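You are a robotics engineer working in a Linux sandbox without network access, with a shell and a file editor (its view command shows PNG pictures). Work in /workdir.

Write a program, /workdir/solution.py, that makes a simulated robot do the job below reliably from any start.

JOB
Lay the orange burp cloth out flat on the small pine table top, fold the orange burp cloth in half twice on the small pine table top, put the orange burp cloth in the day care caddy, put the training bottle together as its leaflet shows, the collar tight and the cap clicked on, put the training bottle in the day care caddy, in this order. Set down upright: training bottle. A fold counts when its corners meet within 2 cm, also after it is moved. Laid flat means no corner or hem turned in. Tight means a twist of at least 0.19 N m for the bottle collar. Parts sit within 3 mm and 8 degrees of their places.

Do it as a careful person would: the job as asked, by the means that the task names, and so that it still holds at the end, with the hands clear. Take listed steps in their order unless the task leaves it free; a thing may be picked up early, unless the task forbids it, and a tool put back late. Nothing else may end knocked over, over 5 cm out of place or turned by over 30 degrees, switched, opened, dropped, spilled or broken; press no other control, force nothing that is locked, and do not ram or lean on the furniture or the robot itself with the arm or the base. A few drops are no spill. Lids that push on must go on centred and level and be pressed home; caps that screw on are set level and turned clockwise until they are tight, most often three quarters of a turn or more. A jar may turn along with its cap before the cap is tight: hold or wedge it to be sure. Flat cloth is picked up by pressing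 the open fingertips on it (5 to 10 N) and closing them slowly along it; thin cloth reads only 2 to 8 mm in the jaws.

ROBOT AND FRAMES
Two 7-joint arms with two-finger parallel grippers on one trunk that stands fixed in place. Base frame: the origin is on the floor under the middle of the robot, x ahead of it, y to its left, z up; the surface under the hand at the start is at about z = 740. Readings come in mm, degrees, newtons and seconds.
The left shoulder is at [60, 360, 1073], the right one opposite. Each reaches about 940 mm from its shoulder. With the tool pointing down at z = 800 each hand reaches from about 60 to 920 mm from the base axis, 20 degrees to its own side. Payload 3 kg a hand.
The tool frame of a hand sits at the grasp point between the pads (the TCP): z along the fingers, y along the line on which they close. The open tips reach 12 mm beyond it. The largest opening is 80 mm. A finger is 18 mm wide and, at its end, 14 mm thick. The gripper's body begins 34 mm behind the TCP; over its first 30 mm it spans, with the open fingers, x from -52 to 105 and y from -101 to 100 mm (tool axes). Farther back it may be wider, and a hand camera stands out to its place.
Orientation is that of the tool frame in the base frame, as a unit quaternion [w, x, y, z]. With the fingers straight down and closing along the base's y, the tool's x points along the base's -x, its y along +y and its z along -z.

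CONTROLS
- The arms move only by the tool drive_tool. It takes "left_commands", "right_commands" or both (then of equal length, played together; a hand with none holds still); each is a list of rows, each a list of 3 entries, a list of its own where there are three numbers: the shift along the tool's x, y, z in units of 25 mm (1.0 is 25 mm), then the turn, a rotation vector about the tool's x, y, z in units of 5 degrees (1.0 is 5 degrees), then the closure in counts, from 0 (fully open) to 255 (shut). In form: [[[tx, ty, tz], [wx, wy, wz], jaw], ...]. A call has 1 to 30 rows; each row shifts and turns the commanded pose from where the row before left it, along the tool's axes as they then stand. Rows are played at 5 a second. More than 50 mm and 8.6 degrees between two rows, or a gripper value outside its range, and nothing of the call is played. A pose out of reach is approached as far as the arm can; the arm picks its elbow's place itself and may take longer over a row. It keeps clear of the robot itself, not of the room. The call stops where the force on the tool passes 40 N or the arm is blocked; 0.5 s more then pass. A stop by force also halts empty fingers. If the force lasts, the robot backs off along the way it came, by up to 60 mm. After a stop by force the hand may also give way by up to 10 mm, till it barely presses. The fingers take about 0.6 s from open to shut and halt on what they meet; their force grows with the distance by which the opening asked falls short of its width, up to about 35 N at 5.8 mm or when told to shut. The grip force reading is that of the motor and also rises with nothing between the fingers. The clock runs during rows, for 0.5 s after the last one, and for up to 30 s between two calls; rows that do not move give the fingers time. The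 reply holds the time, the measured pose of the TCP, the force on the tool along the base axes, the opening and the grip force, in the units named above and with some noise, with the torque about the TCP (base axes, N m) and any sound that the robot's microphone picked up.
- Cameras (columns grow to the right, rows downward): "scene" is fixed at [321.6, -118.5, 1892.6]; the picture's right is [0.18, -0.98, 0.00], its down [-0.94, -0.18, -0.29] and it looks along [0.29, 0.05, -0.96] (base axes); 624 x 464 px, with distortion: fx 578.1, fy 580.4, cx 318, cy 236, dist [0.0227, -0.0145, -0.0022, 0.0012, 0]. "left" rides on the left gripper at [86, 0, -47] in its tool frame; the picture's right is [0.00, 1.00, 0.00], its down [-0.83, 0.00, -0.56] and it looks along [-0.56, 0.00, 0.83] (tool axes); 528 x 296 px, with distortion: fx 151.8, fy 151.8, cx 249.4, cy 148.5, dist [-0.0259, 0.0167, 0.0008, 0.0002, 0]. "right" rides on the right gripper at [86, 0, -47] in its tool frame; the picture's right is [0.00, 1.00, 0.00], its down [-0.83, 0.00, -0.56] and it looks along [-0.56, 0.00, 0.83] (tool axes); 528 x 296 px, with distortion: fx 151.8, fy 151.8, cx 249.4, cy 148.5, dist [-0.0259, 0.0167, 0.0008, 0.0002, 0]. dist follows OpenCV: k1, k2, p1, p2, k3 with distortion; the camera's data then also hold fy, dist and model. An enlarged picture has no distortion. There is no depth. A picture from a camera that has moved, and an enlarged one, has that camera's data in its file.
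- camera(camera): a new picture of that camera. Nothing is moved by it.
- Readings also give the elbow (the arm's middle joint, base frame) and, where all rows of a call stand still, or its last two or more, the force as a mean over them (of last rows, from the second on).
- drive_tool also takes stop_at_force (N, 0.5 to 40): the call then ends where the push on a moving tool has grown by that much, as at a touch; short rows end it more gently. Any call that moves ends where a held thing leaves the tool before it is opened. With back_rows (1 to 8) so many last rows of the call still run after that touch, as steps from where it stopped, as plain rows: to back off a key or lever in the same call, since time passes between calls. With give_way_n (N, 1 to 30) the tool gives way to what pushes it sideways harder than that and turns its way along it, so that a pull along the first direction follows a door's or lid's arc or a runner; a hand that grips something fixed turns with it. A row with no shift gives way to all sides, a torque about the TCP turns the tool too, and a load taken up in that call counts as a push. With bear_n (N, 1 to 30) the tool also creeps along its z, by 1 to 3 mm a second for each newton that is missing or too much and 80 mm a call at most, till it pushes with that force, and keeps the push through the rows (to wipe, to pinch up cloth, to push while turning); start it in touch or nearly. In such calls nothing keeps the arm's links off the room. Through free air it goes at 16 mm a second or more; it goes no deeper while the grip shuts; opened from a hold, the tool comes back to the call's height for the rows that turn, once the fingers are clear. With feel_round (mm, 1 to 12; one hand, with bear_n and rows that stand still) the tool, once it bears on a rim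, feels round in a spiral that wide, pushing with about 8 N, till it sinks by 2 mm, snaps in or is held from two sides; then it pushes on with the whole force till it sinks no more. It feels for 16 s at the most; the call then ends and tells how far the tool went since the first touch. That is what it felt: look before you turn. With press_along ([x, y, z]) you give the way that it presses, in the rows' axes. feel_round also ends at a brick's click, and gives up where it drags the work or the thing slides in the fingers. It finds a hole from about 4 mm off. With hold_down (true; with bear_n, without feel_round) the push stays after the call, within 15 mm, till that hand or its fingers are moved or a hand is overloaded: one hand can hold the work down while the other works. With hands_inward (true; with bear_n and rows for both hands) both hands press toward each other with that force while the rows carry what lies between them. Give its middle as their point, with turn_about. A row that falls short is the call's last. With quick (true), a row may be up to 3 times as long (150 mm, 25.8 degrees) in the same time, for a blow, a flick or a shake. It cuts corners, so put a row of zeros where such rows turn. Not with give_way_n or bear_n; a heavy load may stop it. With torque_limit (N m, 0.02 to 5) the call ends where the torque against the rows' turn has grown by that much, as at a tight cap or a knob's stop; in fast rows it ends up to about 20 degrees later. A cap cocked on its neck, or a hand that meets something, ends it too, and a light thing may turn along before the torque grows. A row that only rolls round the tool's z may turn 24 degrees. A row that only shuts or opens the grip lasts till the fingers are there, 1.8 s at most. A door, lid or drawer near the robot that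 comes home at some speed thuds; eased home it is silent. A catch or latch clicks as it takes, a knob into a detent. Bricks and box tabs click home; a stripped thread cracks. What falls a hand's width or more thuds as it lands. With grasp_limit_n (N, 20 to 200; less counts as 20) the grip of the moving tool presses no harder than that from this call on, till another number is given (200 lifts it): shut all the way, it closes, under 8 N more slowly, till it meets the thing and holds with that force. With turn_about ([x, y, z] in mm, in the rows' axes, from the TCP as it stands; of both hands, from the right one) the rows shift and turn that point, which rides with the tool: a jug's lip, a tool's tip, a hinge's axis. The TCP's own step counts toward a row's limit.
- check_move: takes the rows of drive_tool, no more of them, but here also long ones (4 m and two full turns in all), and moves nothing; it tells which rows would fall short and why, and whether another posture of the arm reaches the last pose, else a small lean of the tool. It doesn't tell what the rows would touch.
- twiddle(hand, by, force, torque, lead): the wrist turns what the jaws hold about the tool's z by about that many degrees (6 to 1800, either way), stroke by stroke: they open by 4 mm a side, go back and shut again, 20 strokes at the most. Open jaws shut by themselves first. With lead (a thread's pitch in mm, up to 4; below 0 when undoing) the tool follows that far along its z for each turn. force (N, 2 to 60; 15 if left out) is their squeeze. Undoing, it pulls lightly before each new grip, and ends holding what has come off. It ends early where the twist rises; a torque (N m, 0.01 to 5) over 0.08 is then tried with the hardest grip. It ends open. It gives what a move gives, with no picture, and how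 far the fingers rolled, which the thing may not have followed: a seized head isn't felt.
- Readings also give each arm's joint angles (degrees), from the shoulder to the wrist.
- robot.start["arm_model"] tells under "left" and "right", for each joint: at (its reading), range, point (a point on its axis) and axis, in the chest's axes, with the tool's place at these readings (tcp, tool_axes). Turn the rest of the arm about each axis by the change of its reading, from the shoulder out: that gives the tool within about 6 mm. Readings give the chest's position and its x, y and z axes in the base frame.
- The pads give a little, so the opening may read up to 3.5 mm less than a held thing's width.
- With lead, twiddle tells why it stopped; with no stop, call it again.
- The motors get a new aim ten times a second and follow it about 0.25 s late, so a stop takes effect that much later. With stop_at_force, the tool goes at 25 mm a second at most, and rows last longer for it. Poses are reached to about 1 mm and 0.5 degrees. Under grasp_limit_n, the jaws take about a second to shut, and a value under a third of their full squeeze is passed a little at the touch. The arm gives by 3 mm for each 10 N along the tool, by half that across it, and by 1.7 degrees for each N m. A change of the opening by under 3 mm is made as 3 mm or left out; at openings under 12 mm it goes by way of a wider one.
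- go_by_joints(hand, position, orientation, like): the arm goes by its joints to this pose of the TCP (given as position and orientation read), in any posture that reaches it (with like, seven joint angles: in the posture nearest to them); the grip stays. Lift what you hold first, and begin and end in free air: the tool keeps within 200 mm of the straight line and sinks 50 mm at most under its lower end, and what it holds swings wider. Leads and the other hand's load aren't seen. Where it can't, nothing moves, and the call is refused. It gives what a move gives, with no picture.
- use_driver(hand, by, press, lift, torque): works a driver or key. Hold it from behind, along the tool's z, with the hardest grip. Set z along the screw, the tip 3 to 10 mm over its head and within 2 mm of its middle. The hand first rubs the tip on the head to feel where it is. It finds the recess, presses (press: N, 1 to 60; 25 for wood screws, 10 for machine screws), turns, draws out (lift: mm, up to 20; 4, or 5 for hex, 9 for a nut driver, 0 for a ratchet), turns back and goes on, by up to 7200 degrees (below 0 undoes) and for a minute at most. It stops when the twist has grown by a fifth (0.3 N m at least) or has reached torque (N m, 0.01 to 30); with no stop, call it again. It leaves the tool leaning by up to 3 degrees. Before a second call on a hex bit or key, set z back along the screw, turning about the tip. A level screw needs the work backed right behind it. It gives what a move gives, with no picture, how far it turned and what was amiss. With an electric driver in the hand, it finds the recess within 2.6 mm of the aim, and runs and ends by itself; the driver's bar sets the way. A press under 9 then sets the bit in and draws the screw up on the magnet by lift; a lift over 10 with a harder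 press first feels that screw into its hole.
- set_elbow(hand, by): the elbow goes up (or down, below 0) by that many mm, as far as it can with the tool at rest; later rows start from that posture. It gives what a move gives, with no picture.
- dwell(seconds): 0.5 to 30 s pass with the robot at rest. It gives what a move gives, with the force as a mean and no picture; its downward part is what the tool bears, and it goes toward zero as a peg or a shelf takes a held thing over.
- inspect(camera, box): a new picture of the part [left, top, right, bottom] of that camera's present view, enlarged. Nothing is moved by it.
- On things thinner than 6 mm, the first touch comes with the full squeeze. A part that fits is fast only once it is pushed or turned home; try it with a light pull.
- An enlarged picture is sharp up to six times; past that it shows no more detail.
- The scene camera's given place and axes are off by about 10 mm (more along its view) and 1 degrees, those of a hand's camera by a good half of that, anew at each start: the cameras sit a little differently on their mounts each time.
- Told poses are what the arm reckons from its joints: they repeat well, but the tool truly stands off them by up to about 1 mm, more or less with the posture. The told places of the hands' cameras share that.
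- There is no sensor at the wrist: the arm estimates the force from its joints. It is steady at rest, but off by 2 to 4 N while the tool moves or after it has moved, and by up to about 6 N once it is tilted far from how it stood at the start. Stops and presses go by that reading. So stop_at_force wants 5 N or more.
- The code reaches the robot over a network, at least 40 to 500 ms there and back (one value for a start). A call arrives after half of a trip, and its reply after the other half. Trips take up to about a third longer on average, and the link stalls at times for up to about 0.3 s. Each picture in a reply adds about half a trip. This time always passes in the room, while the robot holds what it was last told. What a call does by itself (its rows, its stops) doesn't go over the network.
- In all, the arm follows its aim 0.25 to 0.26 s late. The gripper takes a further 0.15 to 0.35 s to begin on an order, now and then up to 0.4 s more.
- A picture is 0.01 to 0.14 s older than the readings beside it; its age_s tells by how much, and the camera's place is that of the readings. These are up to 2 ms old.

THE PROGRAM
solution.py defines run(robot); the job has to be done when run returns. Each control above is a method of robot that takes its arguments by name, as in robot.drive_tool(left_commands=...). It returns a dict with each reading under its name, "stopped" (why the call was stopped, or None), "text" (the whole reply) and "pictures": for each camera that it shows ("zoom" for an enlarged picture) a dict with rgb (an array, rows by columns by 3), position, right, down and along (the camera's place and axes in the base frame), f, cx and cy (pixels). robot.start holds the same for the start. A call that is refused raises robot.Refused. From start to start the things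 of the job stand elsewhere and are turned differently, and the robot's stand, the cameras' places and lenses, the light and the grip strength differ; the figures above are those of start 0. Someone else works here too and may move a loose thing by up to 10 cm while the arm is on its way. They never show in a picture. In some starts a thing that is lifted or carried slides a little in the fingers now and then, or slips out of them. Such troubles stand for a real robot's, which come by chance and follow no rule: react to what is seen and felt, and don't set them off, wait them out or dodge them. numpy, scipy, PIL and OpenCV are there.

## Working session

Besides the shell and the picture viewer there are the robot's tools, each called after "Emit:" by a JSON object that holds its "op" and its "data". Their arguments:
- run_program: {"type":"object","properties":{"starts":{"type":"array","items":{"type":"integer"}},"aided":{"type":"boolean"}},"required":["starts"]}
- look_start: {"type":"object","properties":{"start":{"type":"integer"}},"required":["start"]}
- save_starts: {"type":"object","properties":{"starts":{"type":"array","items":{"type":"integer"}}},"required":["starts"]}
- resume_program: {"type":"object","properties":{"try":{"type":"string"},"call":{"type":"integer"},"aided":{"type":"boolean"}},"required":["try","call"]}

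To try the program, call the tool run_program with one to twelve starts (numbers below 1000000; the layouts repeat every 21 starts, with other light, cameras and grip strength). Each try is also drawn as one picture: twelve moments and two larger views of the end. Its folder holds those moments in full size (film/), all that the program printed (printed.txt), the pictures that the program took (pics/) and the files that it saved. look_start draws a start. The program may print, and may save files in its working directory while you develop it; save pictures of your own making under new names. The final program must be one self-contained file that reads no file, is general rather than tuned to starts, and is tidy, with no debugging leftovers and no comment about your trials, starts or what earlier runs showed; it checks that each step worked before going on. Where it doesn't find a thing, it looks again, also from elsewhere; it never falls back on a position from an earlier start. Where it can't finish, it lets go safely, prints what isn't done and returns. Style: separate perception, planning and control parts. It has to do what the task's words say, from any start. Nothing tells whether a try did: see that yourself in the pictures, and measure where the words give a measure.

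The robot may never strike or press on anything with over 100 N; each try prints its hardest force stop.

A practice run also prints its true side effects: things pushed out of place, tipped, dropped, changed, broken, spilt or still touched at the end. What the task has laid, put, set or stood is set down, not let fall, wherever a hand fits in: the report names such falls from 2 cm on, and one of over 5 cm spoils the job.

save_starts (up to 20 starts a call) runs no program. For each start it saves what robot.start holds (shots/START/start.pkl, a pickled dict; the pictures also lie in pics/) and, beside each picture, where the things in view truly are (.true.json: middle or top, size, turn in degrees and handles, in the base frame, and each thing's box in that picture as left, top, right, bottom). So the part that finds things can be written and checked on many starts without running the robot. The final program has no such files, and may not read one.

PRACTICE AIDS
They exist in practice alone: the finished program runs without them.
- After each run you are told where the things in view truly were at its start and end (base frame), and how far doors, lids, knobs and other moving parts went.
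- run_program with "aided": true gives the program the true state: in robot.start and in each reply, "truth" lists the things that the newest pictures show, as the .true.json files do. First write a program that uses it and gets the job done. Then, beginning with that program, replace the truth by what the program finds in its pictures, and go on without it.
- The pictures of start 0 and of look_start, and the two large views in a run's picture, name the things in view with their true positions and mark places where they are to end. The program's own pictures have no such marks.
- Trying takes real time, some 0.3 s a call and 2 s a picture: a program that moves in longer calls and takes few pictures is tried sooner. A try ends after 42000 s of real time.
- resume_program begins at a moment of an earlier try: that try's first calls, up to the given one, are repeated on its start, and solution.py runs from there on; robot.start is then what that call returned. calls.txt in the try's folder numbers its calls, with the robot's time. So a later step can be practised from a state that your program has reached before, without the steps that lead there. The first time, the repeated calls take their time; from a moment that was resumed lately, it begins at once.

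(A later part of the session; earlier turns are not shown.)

Emit:
{"op": "run_program", "data": {"starts": [364,365,366,367,368,369,370,371,372,373,374,375]}}

```text
start 364: the program ran to its end; ended at 909 s after 601 calls; force stops 0; side effects: none; picture: runs/190_start364/film.png
truly, at the start (base frame, mm): orange burp cloth middle [543.0, -96.0, 751.0], its own corners [[462.0, -207.0, 741.0], [704.0, -242.0, 746.0], [626.0, 17.0, 741.0], [382.0, 50.0, 742.0]], 60% lying open; small pine table top top [710.0, -82.0, 740.0], turned 90.0 degrees; day caddy top [570.0, -395.0, 744.0], turned -90.0 degrees; training bottle middle [619.0, 233.0, 789.0], turned -97.0 degrees; name band middle [771.0, 39.0, 749.0], turned 101.0 degrees; handle ring middle [464.0, 280.0, 757.0], turned 34.0 degrees; air vent middle [587.0, 312.0, 751.0], turned -27.0 degrees; bottle nipple middle [442.0, 156.0, 758.0], turned -13.0 degrees; bottle collar middle [780.0, 288.0, 752.0], turned -25.0 degrees; travel cap middle [682.0, 316.0, 761.0], turned 10.0 degrees; day care caddy middle [570.0, -395.0, 770.0], turned -90.0 degrees; lemon bar middle [500.0, 483.0, 754.0], turned -89.0 degrees; chocolate chip blondie middle [610.0, 483.0, 754.0], turned -93.0 degrees; small baking sheet middle [555.0, 520.0, 746.0], turned -90.0 degrees; fudge brownie middle [500.0, 558.0, 754.0], turned -87.0 degrees; raspberry bar middle [610.0, 558.0, 754.0], turned -91.0 degrees
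truly, at the end (base frame, mm): orange burp cloth middle [580.0, -398.0, 747.0], its own corners [[490.0, -335.0, 746.0], [490.0, -336.0, 745.0], [491.0, -340.0, 748.0], [487.0, -334.0, 747.0]], 26% lying open; small pine table top top [710.0, -82.0, 740.0], turned 90.0 degrees; day caddy top [570.0, -395.0, 744.0], turned -90.0 degrees; training bottle middle [444.0, -398.0, 793.0], turned 173.0 degrees; name band middle [444.0, -399.0, 758.0], turned -46.0 degrees; handle ring middle [444.0, -399.0, 839.0], turned 3.0 degrees; bottle nipple middle [444.0, -398.0, 863.0], turned -126.0 degrees; bottle collar middle [444.0, -398.0, 842.0], turned -57.0 degrees; travel cap middle [444.0, -398.0, 869.0], turned -49.0 degrees; day care caddy middle [570.0, -395.0, 770.0], turned -90.0 degrees; lemon bar middle [500.0, 483.0, 754.0], turned -89.0 degrees; fudge brownie middle [500.0, 558.0, 754.0], turned -87.0 degrees; small baking sheet middle [555.0, 520.0, 746.0], turned -90.0 degrees; chocolate chip blondie middle [610.0, 483.0, 754.0], turned -93.0 degrees; raspberry bar middle [610.0, 558.0, 754.0], turned -91.0 degrees
truly, parts that move: brown pizza box inner wall turns from 90 (shut) to 0 (open) degrees: -0 at the start, -0 to -0 on the way, -0 at the end; brown pizza box wall top turns from 90 (shut) to 0 (open) degrees: -0 at the start, -0 to -0 on the way, -0 at the end; brown pizza box front wall turns from 90 (shut) to 0 (open) degrees: -0 at the start, -0 to -0 on the way, -0 at the end; brown pizza box right front ear turns from 90 (shut) to 0 (open) degrees: -0 at the start, -0 to -0 on the way, -0 at the end
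The job is done.

start 365: the program ran to its end; ended at 894 s after 590 calls; force stops 0; side effects: none; picture: runs/190_start365/film.png
truly, at the start (base frame, mm): orange burp cloth middle [720.0, -158.0, 751.0], its own corners [[638.0, -267.0, 741.0], [879.0, -307.0, 746.0], [805.0, -46.0, 741.0], [561.0, -10.0, 742.0]], 60% lying open; small pine table top top [810.0, -133.0, 740.0], turned 90.0 degrees; day caddy top [670.0, -445.0, 744.0], turned -90.0 degrees; training bottle middle [792.0, 252.0, 789.0], turned -177.0 degrees; name band middle [716.0, 108.0, 749.0], turned 138.0 degrees; handle ring middle [508.0, 159.0, 757.0], turned -93.0 degrees; air vent middle [554.0, 281.0, 751.0], turned 30.0 degrees; bottle nipple middle [613.0, 128.0, 758.0], turned 6.0 degrees; bottle collar middle [646.0, 210.0, 752.0], turned -45.0 degrees; travel cap middle [815.0, 132.0, 761.0], turned 134.0 degrees; day care caddy middle [670.0, -445.0, 770.0], turned -90.0 degrees; lemon bar middle [600.0, 432.0, 754.0], turned -89.0 degrees; chocolate chip blondie middle [710.0, 432.0, 754.0], turned -93.0 degrees
truly, at the end (base frame, mm): orange burp cloth middle [681.0, -441.0, 747.0], its own corners [[586.0, -387.0, 745.0], [588.0, -386.0, 745.0], [587.0, -390.0, 748.0], [581.0, -383.0, 748.0]], 27% lying open; small pine table top top [810.0, -133.0, 740.0], turned 90.0 degrees; day caddy top [670.0, -445.0, 744.0], turned -90.0 degrees; training bottle middle [546.0, -448.0, 793.0], turned 88.0 degrees; name band middle [546.0, -448.0, 758.0], turned -16.0 degrees; handle ring middle [546.0, -448.0, 839.0], turned 179.0 degrees; bottle nipple middle [546.0, -448.0, 863.0], turned -64.0 degrees; bottle collar middle [546.0, -448.0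, 842.0], turned -154.0 degrees; travel cap middle [546.0, -448.0, 869.0], turned 99.0 degrees; day care caddy middle [670.0, -445.0, 770.0], turned -90.0 degrees; lemon bar middle [600.0, 432.0, 754.0], turned -89.0 degrees; fudge brownie middle [600.0, 507.0, 754.0], turned -87.0 degrees; small baking sheet middle [655.0, 470.0, 746.0], turned -90.0 degrees
The job is done.

start 366: the program ran to its end; ended at 946 s after 538 calls; force stops 0; side effects: none; picture: runs/190_start366/film.png
truly, at the start (base frame, mm): orange burp cloth middle [661.0, -59.0, 751.0], its own corners [[574.0, -165.0, 741.0], [816.0, -211.0, 746.0], [749.0, 51.0, 741.0], [506.0, 94.0, 742.0]], 60% lying open; small pine table top top [760.0, -32.0, 740.0], turned 90.0 degrees; day caddy top [620.0, -345.0, 744.0], turned -90.0 degrees; training bottle middle [651.0, 219.0, 789.0], turned -147.0 degrees; name band middle [780.0, 233.0, 749.0], turned 75.0 degrees; handle ring middle [484.0, 297.0, 757.0], turned 98.0 degrees; air vent middle [543.0, 184.0, 751.0], turned 139.0 degrees; bottle nipple middle [569.0, 342.0, 758.0], turned -83.0 degrees; bottle collar middle [666.0, 343.0, 752.0], turned -113.0 degrees; travel cap middle [861.0, 368.0, 761.0], turned 97.0 degrees; day care caddy middle [620.0, -345.0, 770.0], turned -90.0 degrees; bottle leaflet middle [953.0, -88.0, 873.0], turned -101.0 degrees; lemon bar middle [550.0, 533.0, 754.0], turned -89.0 degrees; chocolate chip blondie middle [660.0, 533.0, 754.0], turned -93.0 degrees
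truly, at the end (base frame, mm): orange burp cloth middle [629.0, -347.0, 747.0], its own corners [[537.0, -287.0, 745.0], [536.0, -289.0, 745.0], [541.0, -288.0, 748.0], [534.0, -284.0, 747.0]], 26% lying open; small pine table top top [760.0, -32.0, 740.0], turned 90.0 degrees; day caddy top [620.0, -345.0, 744.0], turned -90.0 degrees; training bottle middle [493.0, -348.0, 793.0], turned 85.0 degrees; name band middle [493.0, -347.0, 758.0], turned -47.0 degrees; handle ring middle [494.0, -348.0, 839.0], turned -5.0 degrees; air vent middle [493.0, -348.0, 843.0], turned 10.0 degrees; bottle collar middle [493.0, -348.0, 842.0], turned 104.0 degrees; travel cap middle [493.0, -348.0, 870.0], turned -54.0 degrees; day care caddy middle [620.0, -345.0, 770.0], turned -90.0 degrees; lemon bar middle [550.0, 533.0, 754.0], turned -89.0 degrees; fudge brownie middle [550.0, 608.0, 754.0], turned -87.0 degrees; small baking sheet middle [605.0, 570.0, 746.0], turned -90.0 degrees; chocolate chip blondie middle [660.0, 533.0, 754.0], turned -93.0 degrees
truly, parts that move: brown pizza box inner wall turns from 90 (shut) to 0 (open) degrees: -0 at the start, -0 to -0 on the way, -0 at the end
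The job is done.

start 367: the program ran to its end; ended at 1116 s after 607 calls; force stops 0; side effects: none; picture: runs/190_start367/film.png
truly, at the start (base frame, mm): orange burp cloth middle [418.0, -59.0, 751.0], its own corners [[327.0, -161.0, 741.0], [565.0, -220.0, 746.0], [512.0, 46.0, 741.0], [271.0, 100.0, 742.0]], 60% lying open; small pine table top top [610.0, -83.0, 740.0], turned 90.0 degrees; day caddy top [470.0, -395.0, 744.0], turned -90.0 degrees; training bottle middle [430.0, 146.0, 789.0], turned 98.0 degrees; name band middle [563.0, 223.0, 749.0], turned 32.0 degrees; handle ring middle [331.0, 217.0, 757.0], turned 99.0 degrees; air vent middle [554.0, 313.0, 751.0], turned 22.0 degrees; bottle nipple middle [655.0, 73.0, 758.0], turned 28.0 degrees; bottle collar middle [428.0, 264.0, 752.0], turned -31.0 degrees; travel cap middle [800.0, 190.0, 761.0], turned 80.0 degrees; day care caddy middle [470.0, -395.0, 770.0], turned -90.0 degrees; bottle leaflet middle [827.0, -102.0, 873.0], turned -87.0 degrees; chocolate chip blondie middle [510.0, 483.0, 754.0], turned -93.0 degrees
truly, at the end (base frame, mm): orange burp cloth middle [483.0, -398.0, 746.0], its own corners [[390.0, -334.0, 746.0], [390.0, -334.0, 745.0], [396.0, -338.0, 747.0], [394.0, -332.0, 746.0]], 26% lying open; small pine table top top [610.0, -83.0, 740.0], turned 90.0 degrees; day caddy top [470.0, -395.0, 744.0], turned -90.0 degrees; training bottle middle [345.0, -400.0, 793.0], turned -6.0 degrees; name band middle [345.0, -399.0, 758.0], turned -60.0 degrees; handle ring middle [345.0, -400.0, 839.0], turned 1.0 degrees; bottle nipple middle [345.0, -400.0, 863.0], turned -68.0 degrees; bottle collar middle [345.0, -400.0, 842.0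], turned -157.0 degrees; travel cap middle [345.0, -400.0, 869.0], turned 20.0 degrees; lemon bar middle [400.0, 483.0, 754.0], turned -89.0 degrees; day care caddy middle [470.0, -395.0, 770.0], turned -90.0 degrees; chocolate chip blondie middle [510.0, 483.0, 754.0], turned -93.0 degrees; small baking sheet middle [455.0, 520.0, 746.0], turned -90.0 degrees; fudge brownie middle [400.0, 558.0, 754.0], turned -87.0 degrees; raspberry bar middle [510.0, 558.0, 754.0], turned -91.0 degrees; bottle leaflet middle [827.0, -102.0, 873.0], turned -87.0 degrees
The job is done.

start 368: the program ran to its end; ended at 875 s after 520 calls; force stops 0; side effects: none; picture: runs/190_start368/film.png
truly, at the start (base frame, mm): orange burp cloth middle [462.0, -102.0, 751.0], its own corners [[378.0, -211.0, 741.0], [620.0, -252.0, 746.0], [548.0, 9.0, 741.0], [304.0, 48.0, 742.0]], 61% lying open; small pine table top top [610.0, -83.0, 740.0], turned 90.0 degrees; day caddy top [470.0, -395.0, 744.0], turned -90.0 degrees; training bottle middle [324.0, 375.0, 789.0], turned -84.0 degrees; name band middle [615.0, 84.0, 749.0], turned -51.0 degrees; handle ring middle [320.0, 224.0, 757.0], turned 69.0 degrees; air vent middle [414.0, 267.0, 751.0], turned 94.0 degrees; bottle nipple middle [486.0, 169.0, 758.0], turned -80.0 degrees; bottle collar middle [491.0, 271.0, 752.0], turned 68.0 degrees; travel cap middle [630.0, 255.0, 761.0], turned -152.0 degrees; chocolate chip blondie middle [510.0, 483.0, 754.0], turned -93.0 degrees; bottle leaflet middle [813.0, -129.0, 873.0], turned -88.0 degrees; lemon bar middle [400.0, 483.0, 754.0], turned -89.0 degrees; raspberry bar middle [510.0, 558.0, 754.0], turned -91.0 degrees; small baking sheet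 middle [455.0, 520.0, 746.0], turned -90.0 degrees; day care caddy middle [470.0, -395.0, 770.0], turned -90.0 degrees
truly, at the end (base frame, mm): orange burp cloth middle [480.0, -395.0, 746.0], its own corners [[388.0, -334.0, 745.0], [387.0, -336.0, 745.0], [390.0, -339.0, 748.0], [388.0, -331.0, 748.0]], 27% lying open; small pine table top top [610.0, -83.0, 740.0], turned 90.0 degrees; day caddy top [470.0, -395.0, 744.0], turned -90.0 degrees; training bottle middle [345.0, -396.0, 793.0], turned -179.0 degrees; name band middle [346.0, -396.0, 758.0], turned -174.0 degrees; handle ring middle [346.0, -396.0, 839.0], turned -6.0 degrees; bottle nipple middle [345.0, -397.0, 863.0], turned -177.0 degrees; bottle collar middle [345.0, -396.0, 842.0], turned -47.0 degrees; travel cap middle [345.0, -396.0, 869.0], turned 152.0 degrees; lemon bar middle [400.0, 483.0, 754.0], turned -89.0 degrees; day care caddy middle [470.0, -395.0, 770.0], turned -90.0 degrees; chocolate chip blondie middle [510.0, 483.0, 754.0], turned -93.0 degrees; small baking sheet middle [455.0, 520.0, 746.0], turned -90.0 degrees; fudge brownie middle [400.0, 558.0, 754.0], turned -87.0 degrees; raspberry bar middle [510.0, 558.0, 754.0], turned -91.0 degrees; bottle leaflet middle [813.0, -129.0, 873.0], turned -88.0 degrees
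The job is done.

start 369: the program ran to its end; ended at 991 s after 583 calls; force stops 0; side effects: none; picture: runs/190_start369/film.png
truly, at the start (base frame, mm): orange burp cloth middle [585.0, -121.0, 751.0], its own corners [[493.0, -222.0, 741.0], [731.0, -282.0, 746.0], [679.0, -16.0, 741.0], [439.0, 41.0, 742.0]], 61% lying open; small pine table top top [710.0, -132.0, 740.0], turned 90.0 degrees; day caddy top [570.0, -445.0, 744.0], turned -90.0 degrees; training bottle middle [559.0, 125.0, 789.0], turned -122.0 degrees; name band middle [785.0, 65.0, 749.0], turned -173.0 degrees; handle ring middle [436.0, 135.0, 757.0], turned 164.0 degrees; air vent middle [631.0, 283.0, 751.0], turned -68.0 degrees; bottle nipple middle [504.0, 237.0, 758.0], turned 50.0 degrees; bottle collar middle [869.0, 213.0, 752.0], turned -157.0 degrees; travel cap middle [679.0, 85.0, 761.0], turned 44.0 degrees; day care caddy middle [570.0, -445.0, 770.0], turned -90.0 degrees; chocolate chip blondie middle [610.0, 433.0, 754.0], turned -93.0 degrees; lemon bar middle [500.0, 433.0, 754.0], turned -89.0 degrees; small baking sheet middle [555.0, 470.0, 746.0], turned -90.0 degrees; raspberry bar middle [610.0, 508.0, 754.0], turned -91.0 degrees; fudge brownie middle [500.0, 508.0, 754.0], turned -87.0 degrees
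truly, at the end (base frame, mm): orange burp cloth middle [581.0, -447.0, 746.0], its own corners [[488.0, -383.0, 745.0], [488.0, -390.0, 745.0], [492.0, -392.0, 748.0], [491.0, -380.0, 749.0]], 27% lying open; small pine table top top [710.0, -132.0, 740.0], turned 90.0 degrees; day caddy top [570.0, -445.0, 744.0], turned -90.0 degrees; training bottle middle [445.0, -446.0, 793.0], turned 131.0 degrees; name band middle [445.0, -447.0, 758.0], turned 38.0 degrees; handle ring middle [444.0, -446.0, 839.0], turned -3.0 degrees; bottle collar middle [445.0, -446.0, 842.0], turned 34.0 degrees; travel cap middle [445.0, -446.0, 869.0], turned -12.0 degrees; lemon bar middle [500.0, 433.0, 754.0], turned -89.0 degrees; day care caddy middle [570.0, -445.0, 770.0], turned -90.0 degrees; fudge brownie middle [500.0, 508.0, 754.0], turned -87.0 degrees; small baking sheet middle [555.0, 470.0, 746.0], turned -90.0 degrees; chocolate chip blondie middle [610.0, 433.0, 754.0], turned -93.0 degrees; raspberry bar middle [610.0, 508.0, 754.0], turned -91.0 degrees
truly, parts that move: brown pizza box inner wall turns from 90 (shut) to 0 (open) degrees: -0 at the start, -0 to -0 on the way, -0 at the end
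The job is done.

start 370: the program ran to its end; ended at 1315 s after 797 calls; force stops 0; side effects: none; picture: runs/190_start370/film.png
truly, at the start (base frame, mm): orange burp cloth middle [556.0, -43.0, 751.0], its own corners [[452.0, -134.0, 744.0], [684.0, -219.0, 746.0], [660.0, 51.0, 741.0], [428.0, 133.0, 742.0]], 60% lying open; small pine table top top [710.0, -32.0, 740.0], turned 90.0 degrees; day caddy top [570.0, -345.0, 744.0], turned -90.0 degrees; training bottle middle [569.0, 264.0, 789.0], turned -131.0 degrees; name band middle [652.0, 155.0, 749.0], turned -127.0 degrees; handle ring middle [458.0, 305.0, 757.0], turned -78.0 degrees; air vent middle [766.0, 267.0, 751.0], turned -74.0 degrees; bottle nipple middle [493.0, 175.0, 758.0], turned -95.0 degrees; bottle collar middle [600.0, 369.0, 752.0], turned 12.0 degrees; travel cap middle [763.0, 345.0, 761.0], turned -23.0 degrees; day care caddy middle [570.0, -345.0, 770.0], turned -90.0 degrees; chocolate chip blondie middle [610.0, 533.0, 754.0], turned -93.0 degrees; lemon bar middle [500.0, 533.0, 754.0], turned -89.0 degrees; small baking sheet middle [555.0, 570.0, 746.0], turned -90.0 degrees
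truly, at the end (base frame, mm): orange burp cloth middle [579.0, -344.0, 746.0], its own corners [[487.0, -284.0, 745.0], [485.0, -285.0, 745.0], [489.0, -287.0, 747.0], [486.0, -282.0, 746.0]], 26% lying open; small pine table top top [710.0, -32.0, 740.0], turned 90.0 degrees; day caddy top [570.0, -345.0, 744.0], turned -90.0 degrees; training bottle middle [446.0, -346.0, 793.0], turned -65.0 degrees; name band middle [446.0, -346.0, 758.0], turned -162.0 degrees; handle ring middle [445.0, -346.0, 839.0], turned -3.0 degrees; bottle nipple middle [445.0, -346.0, 863.0], turned -27.0 degrees; bottle collar middle [446.0, -346.0, 842.0], turned -115.0 degrees; travel cap middle [446.0, -346.0, 869.0], turned -162.0 degrees; day care caddy middle [570.0, -345.0, 770.0], turned -90.0 degrees; lemon bar middle [500.0, 533.0, 754.0], turned -89.0 degrees; fudge brownie middle [500.0, 608.0, 754.0], turned -87.0 degrees; chocolate chip blondie middle [610.0, 533.0, 754.0], turned -93.0 degrees; small baking sheet middle [555.0, 570.0, 746.0], turned -90.0 degrees
The job is done.

start 371: the program ran to its end; ended at 931 s after 596 calls; force stops 0; side effects: none; picture: runs/190_start371/film.png
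truly, at the start (base frame, mm): orange burp cloth middle [629.0, -56.0, 751.0], its own corners [[536.0, -158.0, 741.0], [773.0, -219.0, 746.0], [724.0, 48.0, 741.0], [485.0, 107.0, 742.0]], 61% lying open; small pine table top top [710.0, -82.0, 740.0], turned 90.0 degrees; day caddy top [570.0, -395.0, 744.0], turned -90.0 degrees; training bottle middle [846.0, 275.0, 789.0], turned 49.0 degrees; name band middle [564.0, 142.0, 749.0], turned 95.0 degrees; handle ring middle [457.0, 260.0, 757.0], turned -81.0 degrees; air vent middle [542.0, 219.0, 751.0], turned -109.0 degrees; bottle nipple middle [411.0, 132.0, 758.0], turned -76.0 degrees; bottle collar middle [728.0, 118.0, 752.0], turned 86.0 degrees; travel cap middle [735.0, 286.0, 761.0], turned 0.0 degrees; bottle leaflet middle [881.0, -146.0, 873.0], turned -92.0 degrees; day care caddy middle [570.0, -395.0, 770.0], turned -90.0 degrees; chocolate chip blondie middle [610.0, 483.0, 754.0], turned -93.0 degrees; lemon bar middle [500.0, 483.0, 754.0], turned -89.0 degrees
truly, at the end (base frame, mm): orange burp cloth middle [581.0, -394.0, 747.0], its own corners [[490.0, -334.0, 746.0], [490.0, -334.0, 745.0], [490.0, -336.0, 749.0], [486.0, -333.0, 748.0]], 27% lying open; small pine table top top [710.0, -82.0, 740.0], turned 90.0 degrees; day caddy top [570.0, -395.0, 744.0], turned -90.0 degrees; training bottle middle [445.0, -395.0, 793.0], turned -55.0 degrees; name band middle [445.0, -395.0, 758.0], turned 19.0 degrees; handle ring middle [445.0, -395.0, 839.0], turned 177.0 degrees; air vent middle [445.0, -394.0, 843.0], turned 130.0 degrees; bottle nipple middle [445.0, -394.0, 863.0], turned 178.0 degrees; bottle collar middle [445.0, -395.0, 842.0], turned -47.0 degrees; travel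 cap middle [445.0, -395.0, 869.0], turned -62.0 degrees; day care caddy middle [570.0, -395.0, 770.0], turned -90.0 degrees; lemon bar middle [500.0, 483.0, 754.0], turned -89.0 degrees; fudge brownie middle [500.0, 558.0, 754.0], turned -87.0 degrees; small baking sheet middle [555.0, 520.0, 746.0], turned -90.0 degrees; chocolate chip blondie middle [610.0, 483.0, 754.0], turned -93.0 degrees; raspberry bar middle [610.0, 558.0, 754.0], turned -91.0 degrees
The job is done.

start 372: the program ran to its end; ended at 1037 s after 564 calls; force stops 0; side effects: none; picture: runs/190_start372/film.png
truly, at the start (base frame, mm): orange burp cloth middle [606.0, -102.0, 751.0], its own corners [[505.0, -196.0, 741.0], [737.0, -275.0, 746.0], [709.0, -6.0, 741.0], [475.0, 71.0, 742.0]], 59% lying open; small pine table top top [760.0, -82.0, 740.0], turned 90.0 degrees; day caddy top [620.0, -395.0, 744.0], turned -90.0 degrees; training bottle middle [621.0, 231.0, 789.0], turned 8.0 degrees; name band middle [774.0, 111.0, 749.0], turned 20.0 degrees; handle ring middle [487.0, 285.0, 757.0], turned -90.0 degrees; air vent middle [473.0, 146.0, 751.0], turned 128.0 degrees; bottle nipple middle [608.0, 148.0, 758.0], turned 151.0 degrees; bottle collar middle [636.0, 323.0, 752.0], turned -114.0 degrees; travel cap middle [807.0, 231.0, 761.0], turned -62.0 degrees; day care caddy middle [620.0, -395.0, 770.0], turned -90.0 degrees
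truly, at the end (base frame, mm): orange burp cloth middle [634.0, -396.0, 747.0], its own corners [[544.0, -335.0, 745.0], [542.0, -345.0, 745.0], [544.0, -336.0, 748.0], [537.0, -332.0, 746.0]], 27% lying open; small pine table top top [760.0, -82.0, 740.0], turned 90.0 degrees; day caddy top [620.0, -395.0, 744.0], turned -90.0 degrees; training bottle middle [496.0, -398.0, 793.0], turned -99.0 degrees; name band middle [495.0, -398.0, 758.0], turned 173.0 degrees; handle ring middle [496.0, -399.0, 839.0], turned 177.0 degrees; air vent middle [496.0, -398.0, 843.0], turned 29.0 degrees; bottle nipple middle [496.0, -398.0, 863.0], turned 47.0 degrees; bottle collar middle [496.0, -398.0, 842.0], turned -15.0 degrees; travel cap middle [496.0, -398.0, 869.0], turned -156.0 degrees; day care caddy middle [620.0, -395.0, 770.0], turned -90.0 degrees; lemon bar middle [550.0, 483.0, 754.0], turned -89.0 degrees; fudge brownie middle [550.0, 558.0, 754.0], turned -87.0 degrees; small baking sheet middle [605.0, 520.0, 746.0], turned -90.0 degrees; chocolate chip blondie middle [660.0, 483.0, 754.0], turned -93.0 degrees
The job is done.

start 373: the program ran to its end; ended at 1058 s after 561 calls; force stops 0; side effects: none; picture: runs/190_start373/film.png
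truly, at the start (base frame, mm): orange burp cloth middle [563.0, -112.0, 751.0], its own corners [[468.0, -212.0, 741.0], [704.0, -277.0, 746.0], [660.0, -10.0, 741.0], [422.0, 53.0, 742.0]], 60% lying open; small pine table top top [710.0, -82.0, 740.0], turned 90.0 degrees; day caddy top [570.0, -395.0, 744.0], turned -90.0 degrees; training bottle middle [642.0, 142.0, 789.0], turned -60.0 degrees; name band middle [778.0, 101.0, 749.0], turned 35.0 degrees; handle ring middle [475.0, 240.0, 757.0], turned 166.0 degrees; air vent middle [464.0, 346.0, 751.0], turned 78.0 degrees; bottle nipple middle [476.0, 145.0, 758.0], turned 165.0 degrees; bottle collar middle [590.0, 269.0, 752.0], turned 18.0 degrees; travel cap middle [753.0, 310.0, 761.0], turned 30.0 degrees; lemon bar middle [500.0, 483.0, 754.0], turned -89.0 degrees; day care caddy middle [570.0, -395.0, 770.0], turned -90.0 degrees; chocolate chip blondie middle [610.0, 483.0, 754.0], turned -93.0 degrees; small baking sheet middle [555.0, 520.0, 746.0], turned -90.0 degrees; fudge brownie middle [500.0, 558.0, 754.0], turned -87.0 degrees
truly, at the end (base frame, mm): orange burp cloth middle [583.0, -399.0, 746.0], its own corners [[492.0, -337.0, 745.0], [491.0, -338.0, 745.0], [497.0, -337.0, 747.0], [492.0, -333.0, 746.0]], 26% lying open; small pine table top top [710.0, -82.0, 740.0], turned 90.0 degrees; day caddy top [570.0, -395.0, 744.0], turned -90.0 degrees; training bottle middle [443.0, -396.0, 793.0], turned -176.0 degrees; name band middle [444.0, -397.0, 758.0], turned -135.0 degrees; handle ring middle [444.0, -397.0, 839.0], turned 2.0 degrees; bottle nipple middle [444.0, -396.0, 863.0], turned 59.0 degrees; bottle collar middle [443.0, -396.0, 842.0], turned -110.0 degrees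; travel cap middle [443.0, -396.0, 870.0], turned -41.0 degrees; day care caddy middle [570.0, -395.0, 770.0], turned -90.0 degrees; lemon bar middle [500.0, 483.0, 754.0], turned -89.0 degrees; fudge brownie middle [500.0, 558.0, 754.0], turned -87.0 degrees; small baking sheet middle [555.0, 520.0, 746.0], turned -90.0 degrees; chocolate chip blondie middle [610.0, 483.0, 754.0], turned -93.0 degrees; raspberry bar middle [610.0, 558.0, 754.0], turned -91.0 degrees
truly, parts that move: brown pizza box inner wall turns from 90 (shut) to 0 (open) degrees: -0 at the start, -0 to -0 on the way, -0 at the end; brown pizza box left front ear turns from 90 (shut) to 0 (open) degrees: -0 at the start, -0 to -0 on the way, -0 at the end; brown pizza box wall top turns from 90 (shut) to 0 (open) degrees: -0 at the start, -0 to -0 on the way, -0 at the end; brown pizza box front wall turns from 90 (shut) to 0 (open) degrees: -0 at the start, -0 to -0 on the way, -0 at the end; brown pizza box right front ear turns from 90 (shut) to 0 (open) degrees: -0 at the start, -0 to -0 on the way, -0 at the end
The job is done.

start 374: the program ran to its end; ended at 991 s after 642 calls; force stops 0; side effects: none; picture: runs/190_start374/film.png
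truly, at the start (base frame, mm): orange burp cloth middle [599.0, -58.0, 751.0], its own corners [[517.0, -168.0, 741.0], [760.0, -204.0, 746.0], [682.0, 55.0, 741.0], [438.0, 88.0, 742.0]], 60% lying open; small pine table top top [710.0, -32.0, 740.0], turned 90.0 degrees; day caddy top [570.0, -345.0, 744.0], turned -90.0 degrees; training bottle middle [622.0, 214.0, 789.0], turned 67.0 degrees; name band middle [742.0, 233.0, 749.0], turned -68.0 degrees; handle ring middle [391.0, 377.0, 757.0], turned 31.0 degrees; air vent middle [411.0, 252.0, 751.0], turned -122.0 degrees; bottle nipple middle [876.0, 249.0, 758.0], turned -173.0 degrees; bottle collar middle [511.0, 201.0, 752.0], turned 62.0 degrees; travel cap middle [571.0, 375.0, 761.0], turned 60.0 degrees; lemon bar middle [500.0, 533.0, 754.0], turned -89.0 degrees; chocolate chip blondie middle [610.0, 533.0, 754.0], turned -93.0 degrees; small baking sheet middle [555.0, 570.0, 746.0], turned -90.0 degrees; fudge brownie middle [500.0, 608.0, 754.0], turned -87.0 degrees; day care caddy middle [570.0, -345.0, 770.0], turned -90.0 degrees; raspberry bar middle [610.0, 608.0, 754.0], turned -91.0 degrees
truly, at the end (base frame, mm): orange burp cloth middle [579.0, -350.0, 747.0], its own corners [[487.0, -286.0, 746.0], [486.0, -290.0, 745.0], [494.0, -287.0, 747.0], [492.0, -280.0, 746.0]], 26% lying open; small pine table top top [710.0, -32.0, 740.0], turned 90.0 degrees; day caddy top [570.0, -345.0, 744.0], turned -90.0 degrees; training bottle middle [445.0, -346.0, 793.0], turned -15.0 degrees; name band middle [445.0, -346.0, 758.0], turned -133.0 degrees; handle ring middle [445.0, -346.0, 839.0], turned 175.0 degrees; bottle collar middle [445.0, -346.0, 842.0], turned -38.0 degrees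; travel cap middle [445.0, -346.0, 870.0], turned 31.0 degrees; day care caddy middle [570.0, -345.0, 770.0], turned -90.0 degrees; lemon bar middle [500.0, 533.0, 754.0], turned -89.0 degrees; fudge brownie middle [500.0, 608.0, 754.0], turned -87.0 degrees; chocolate chip blondie middle [610.0, 533.0, 754.0], turned -93.0 degrees; small baking sheet middle [555.0, 570.0, 746.0], turned -90.0 degrees
truly, parts that move: brown pizza box left front ear turns from 90 (shut) to 0 (open) degrees: -0 at the start, -0 to -0 on the way, -0 at the end
The job is done.

start 375: the program ran to its end; ended at 1051 s after 676 calls; force stops 0; side effects: none; picture: runs/190_start375/film.png
truly, at the start (base frame, mm): orange burp cloth middle [413.0, -73.0, 751.0], its own corners [[318.0, -172.0, 741.0], [556.0, -235.0, 745.0], [509.0, 31.0, 741.0], [269.0, 91.0, 742.0]], 60% lying open; small pine table top top [610.0, -83.0, 740.0], turned 90.0 degrees; day caddy top [470.0, -395.0, 744.0], turned -90.0 degrees; training bottle middle [541.0, 211.0, 789.0], turned -7.0 degrees; name band middle [765.0, 264.0, 749.0], turned -86.0 degrees; handle ring middle [308.0, 289.0, 757.0], turned 73.0 degrees; air vent middle [415.0, 146.0, 751.0], turned 150.0 degrees; bottle nipple middle [642.0, 163.0, 758.0], turned -101.0 degrees; bottle collar middle [315.0, 158.0, 752.0], turned -32.0 degrees; travel cap middle [793.0, 166.0, 761.0], turned 102.0 degrees; day care caddy middle [470.0, -395.0, 770.0], turned -90.0 degrees; bottle leaflet middle [794.0, -157.0, 873.0], turned -96.0 degrees
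truly, at the end (base frame, mm): orange burp cloth middle [478.0, -394.0, 747.0], its own corners [[386.0, -334.0, 745.0], [385.0, -335.0, 745.0], [387.0, -339.0, 748.0], [384.0, -332.0, 748.0]], 27% lying open; small pine table top top [610.0, -83.0, 740.0], turned 90.0 degrees; day caddy top [470.0, -395.0, 744.0], turned -90.0 degrees; training bottle middle [347.0, -398.0, 793.0], turned -104.0 degrees; name band middle [348.0, -397.0, 758.0], turned 176.0 degrees; handle ring middle [347.0, -398.0, 839.0], turned 2.0 degrees; air vent middle [347.0, -398.0, 843.0], turned 74.0 degrees; bottle collar middle [347.0, -398.0, 842.0], turned 66.0 degrees; travel cap middle [347.0, -398.0, 869.0], turned 69.0 degrees; lemon bar middle [400.0, 483.0, 754.0], turned -89.0 degrees; day care caddy middle [470.0, -395.0, 770.0], turned -90.0 degrees; chocolate chip blondie middle [510.0, 483.0, 754.0], turned -93.0 degrees; small baking sheet middle [455.0, 520.0, 746.0], turned -90.0 degrees; fudge brownie middle [400.0, 558.0, 754.0], turned -87.0 degrees; bottle leaflet middle [794.0, -157.0, 873.0], turned -96.0 degrees; raspberry bar middle [510.0, 558.0, 754.0], turned -91.0 degrees
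truly, parts that move: brown pizza box inner wall turns from 90 (shut) to 0 (open) degrees: -0 at the start, -0 to -0 on the way, -0 at the end
The job is done.
```

```bash
cd /workdir; cp solution.py data/solution_run190.py; rm -rf data/src_ctx20; cp -r src data/src_ctx20
```

```text
(no output)
```

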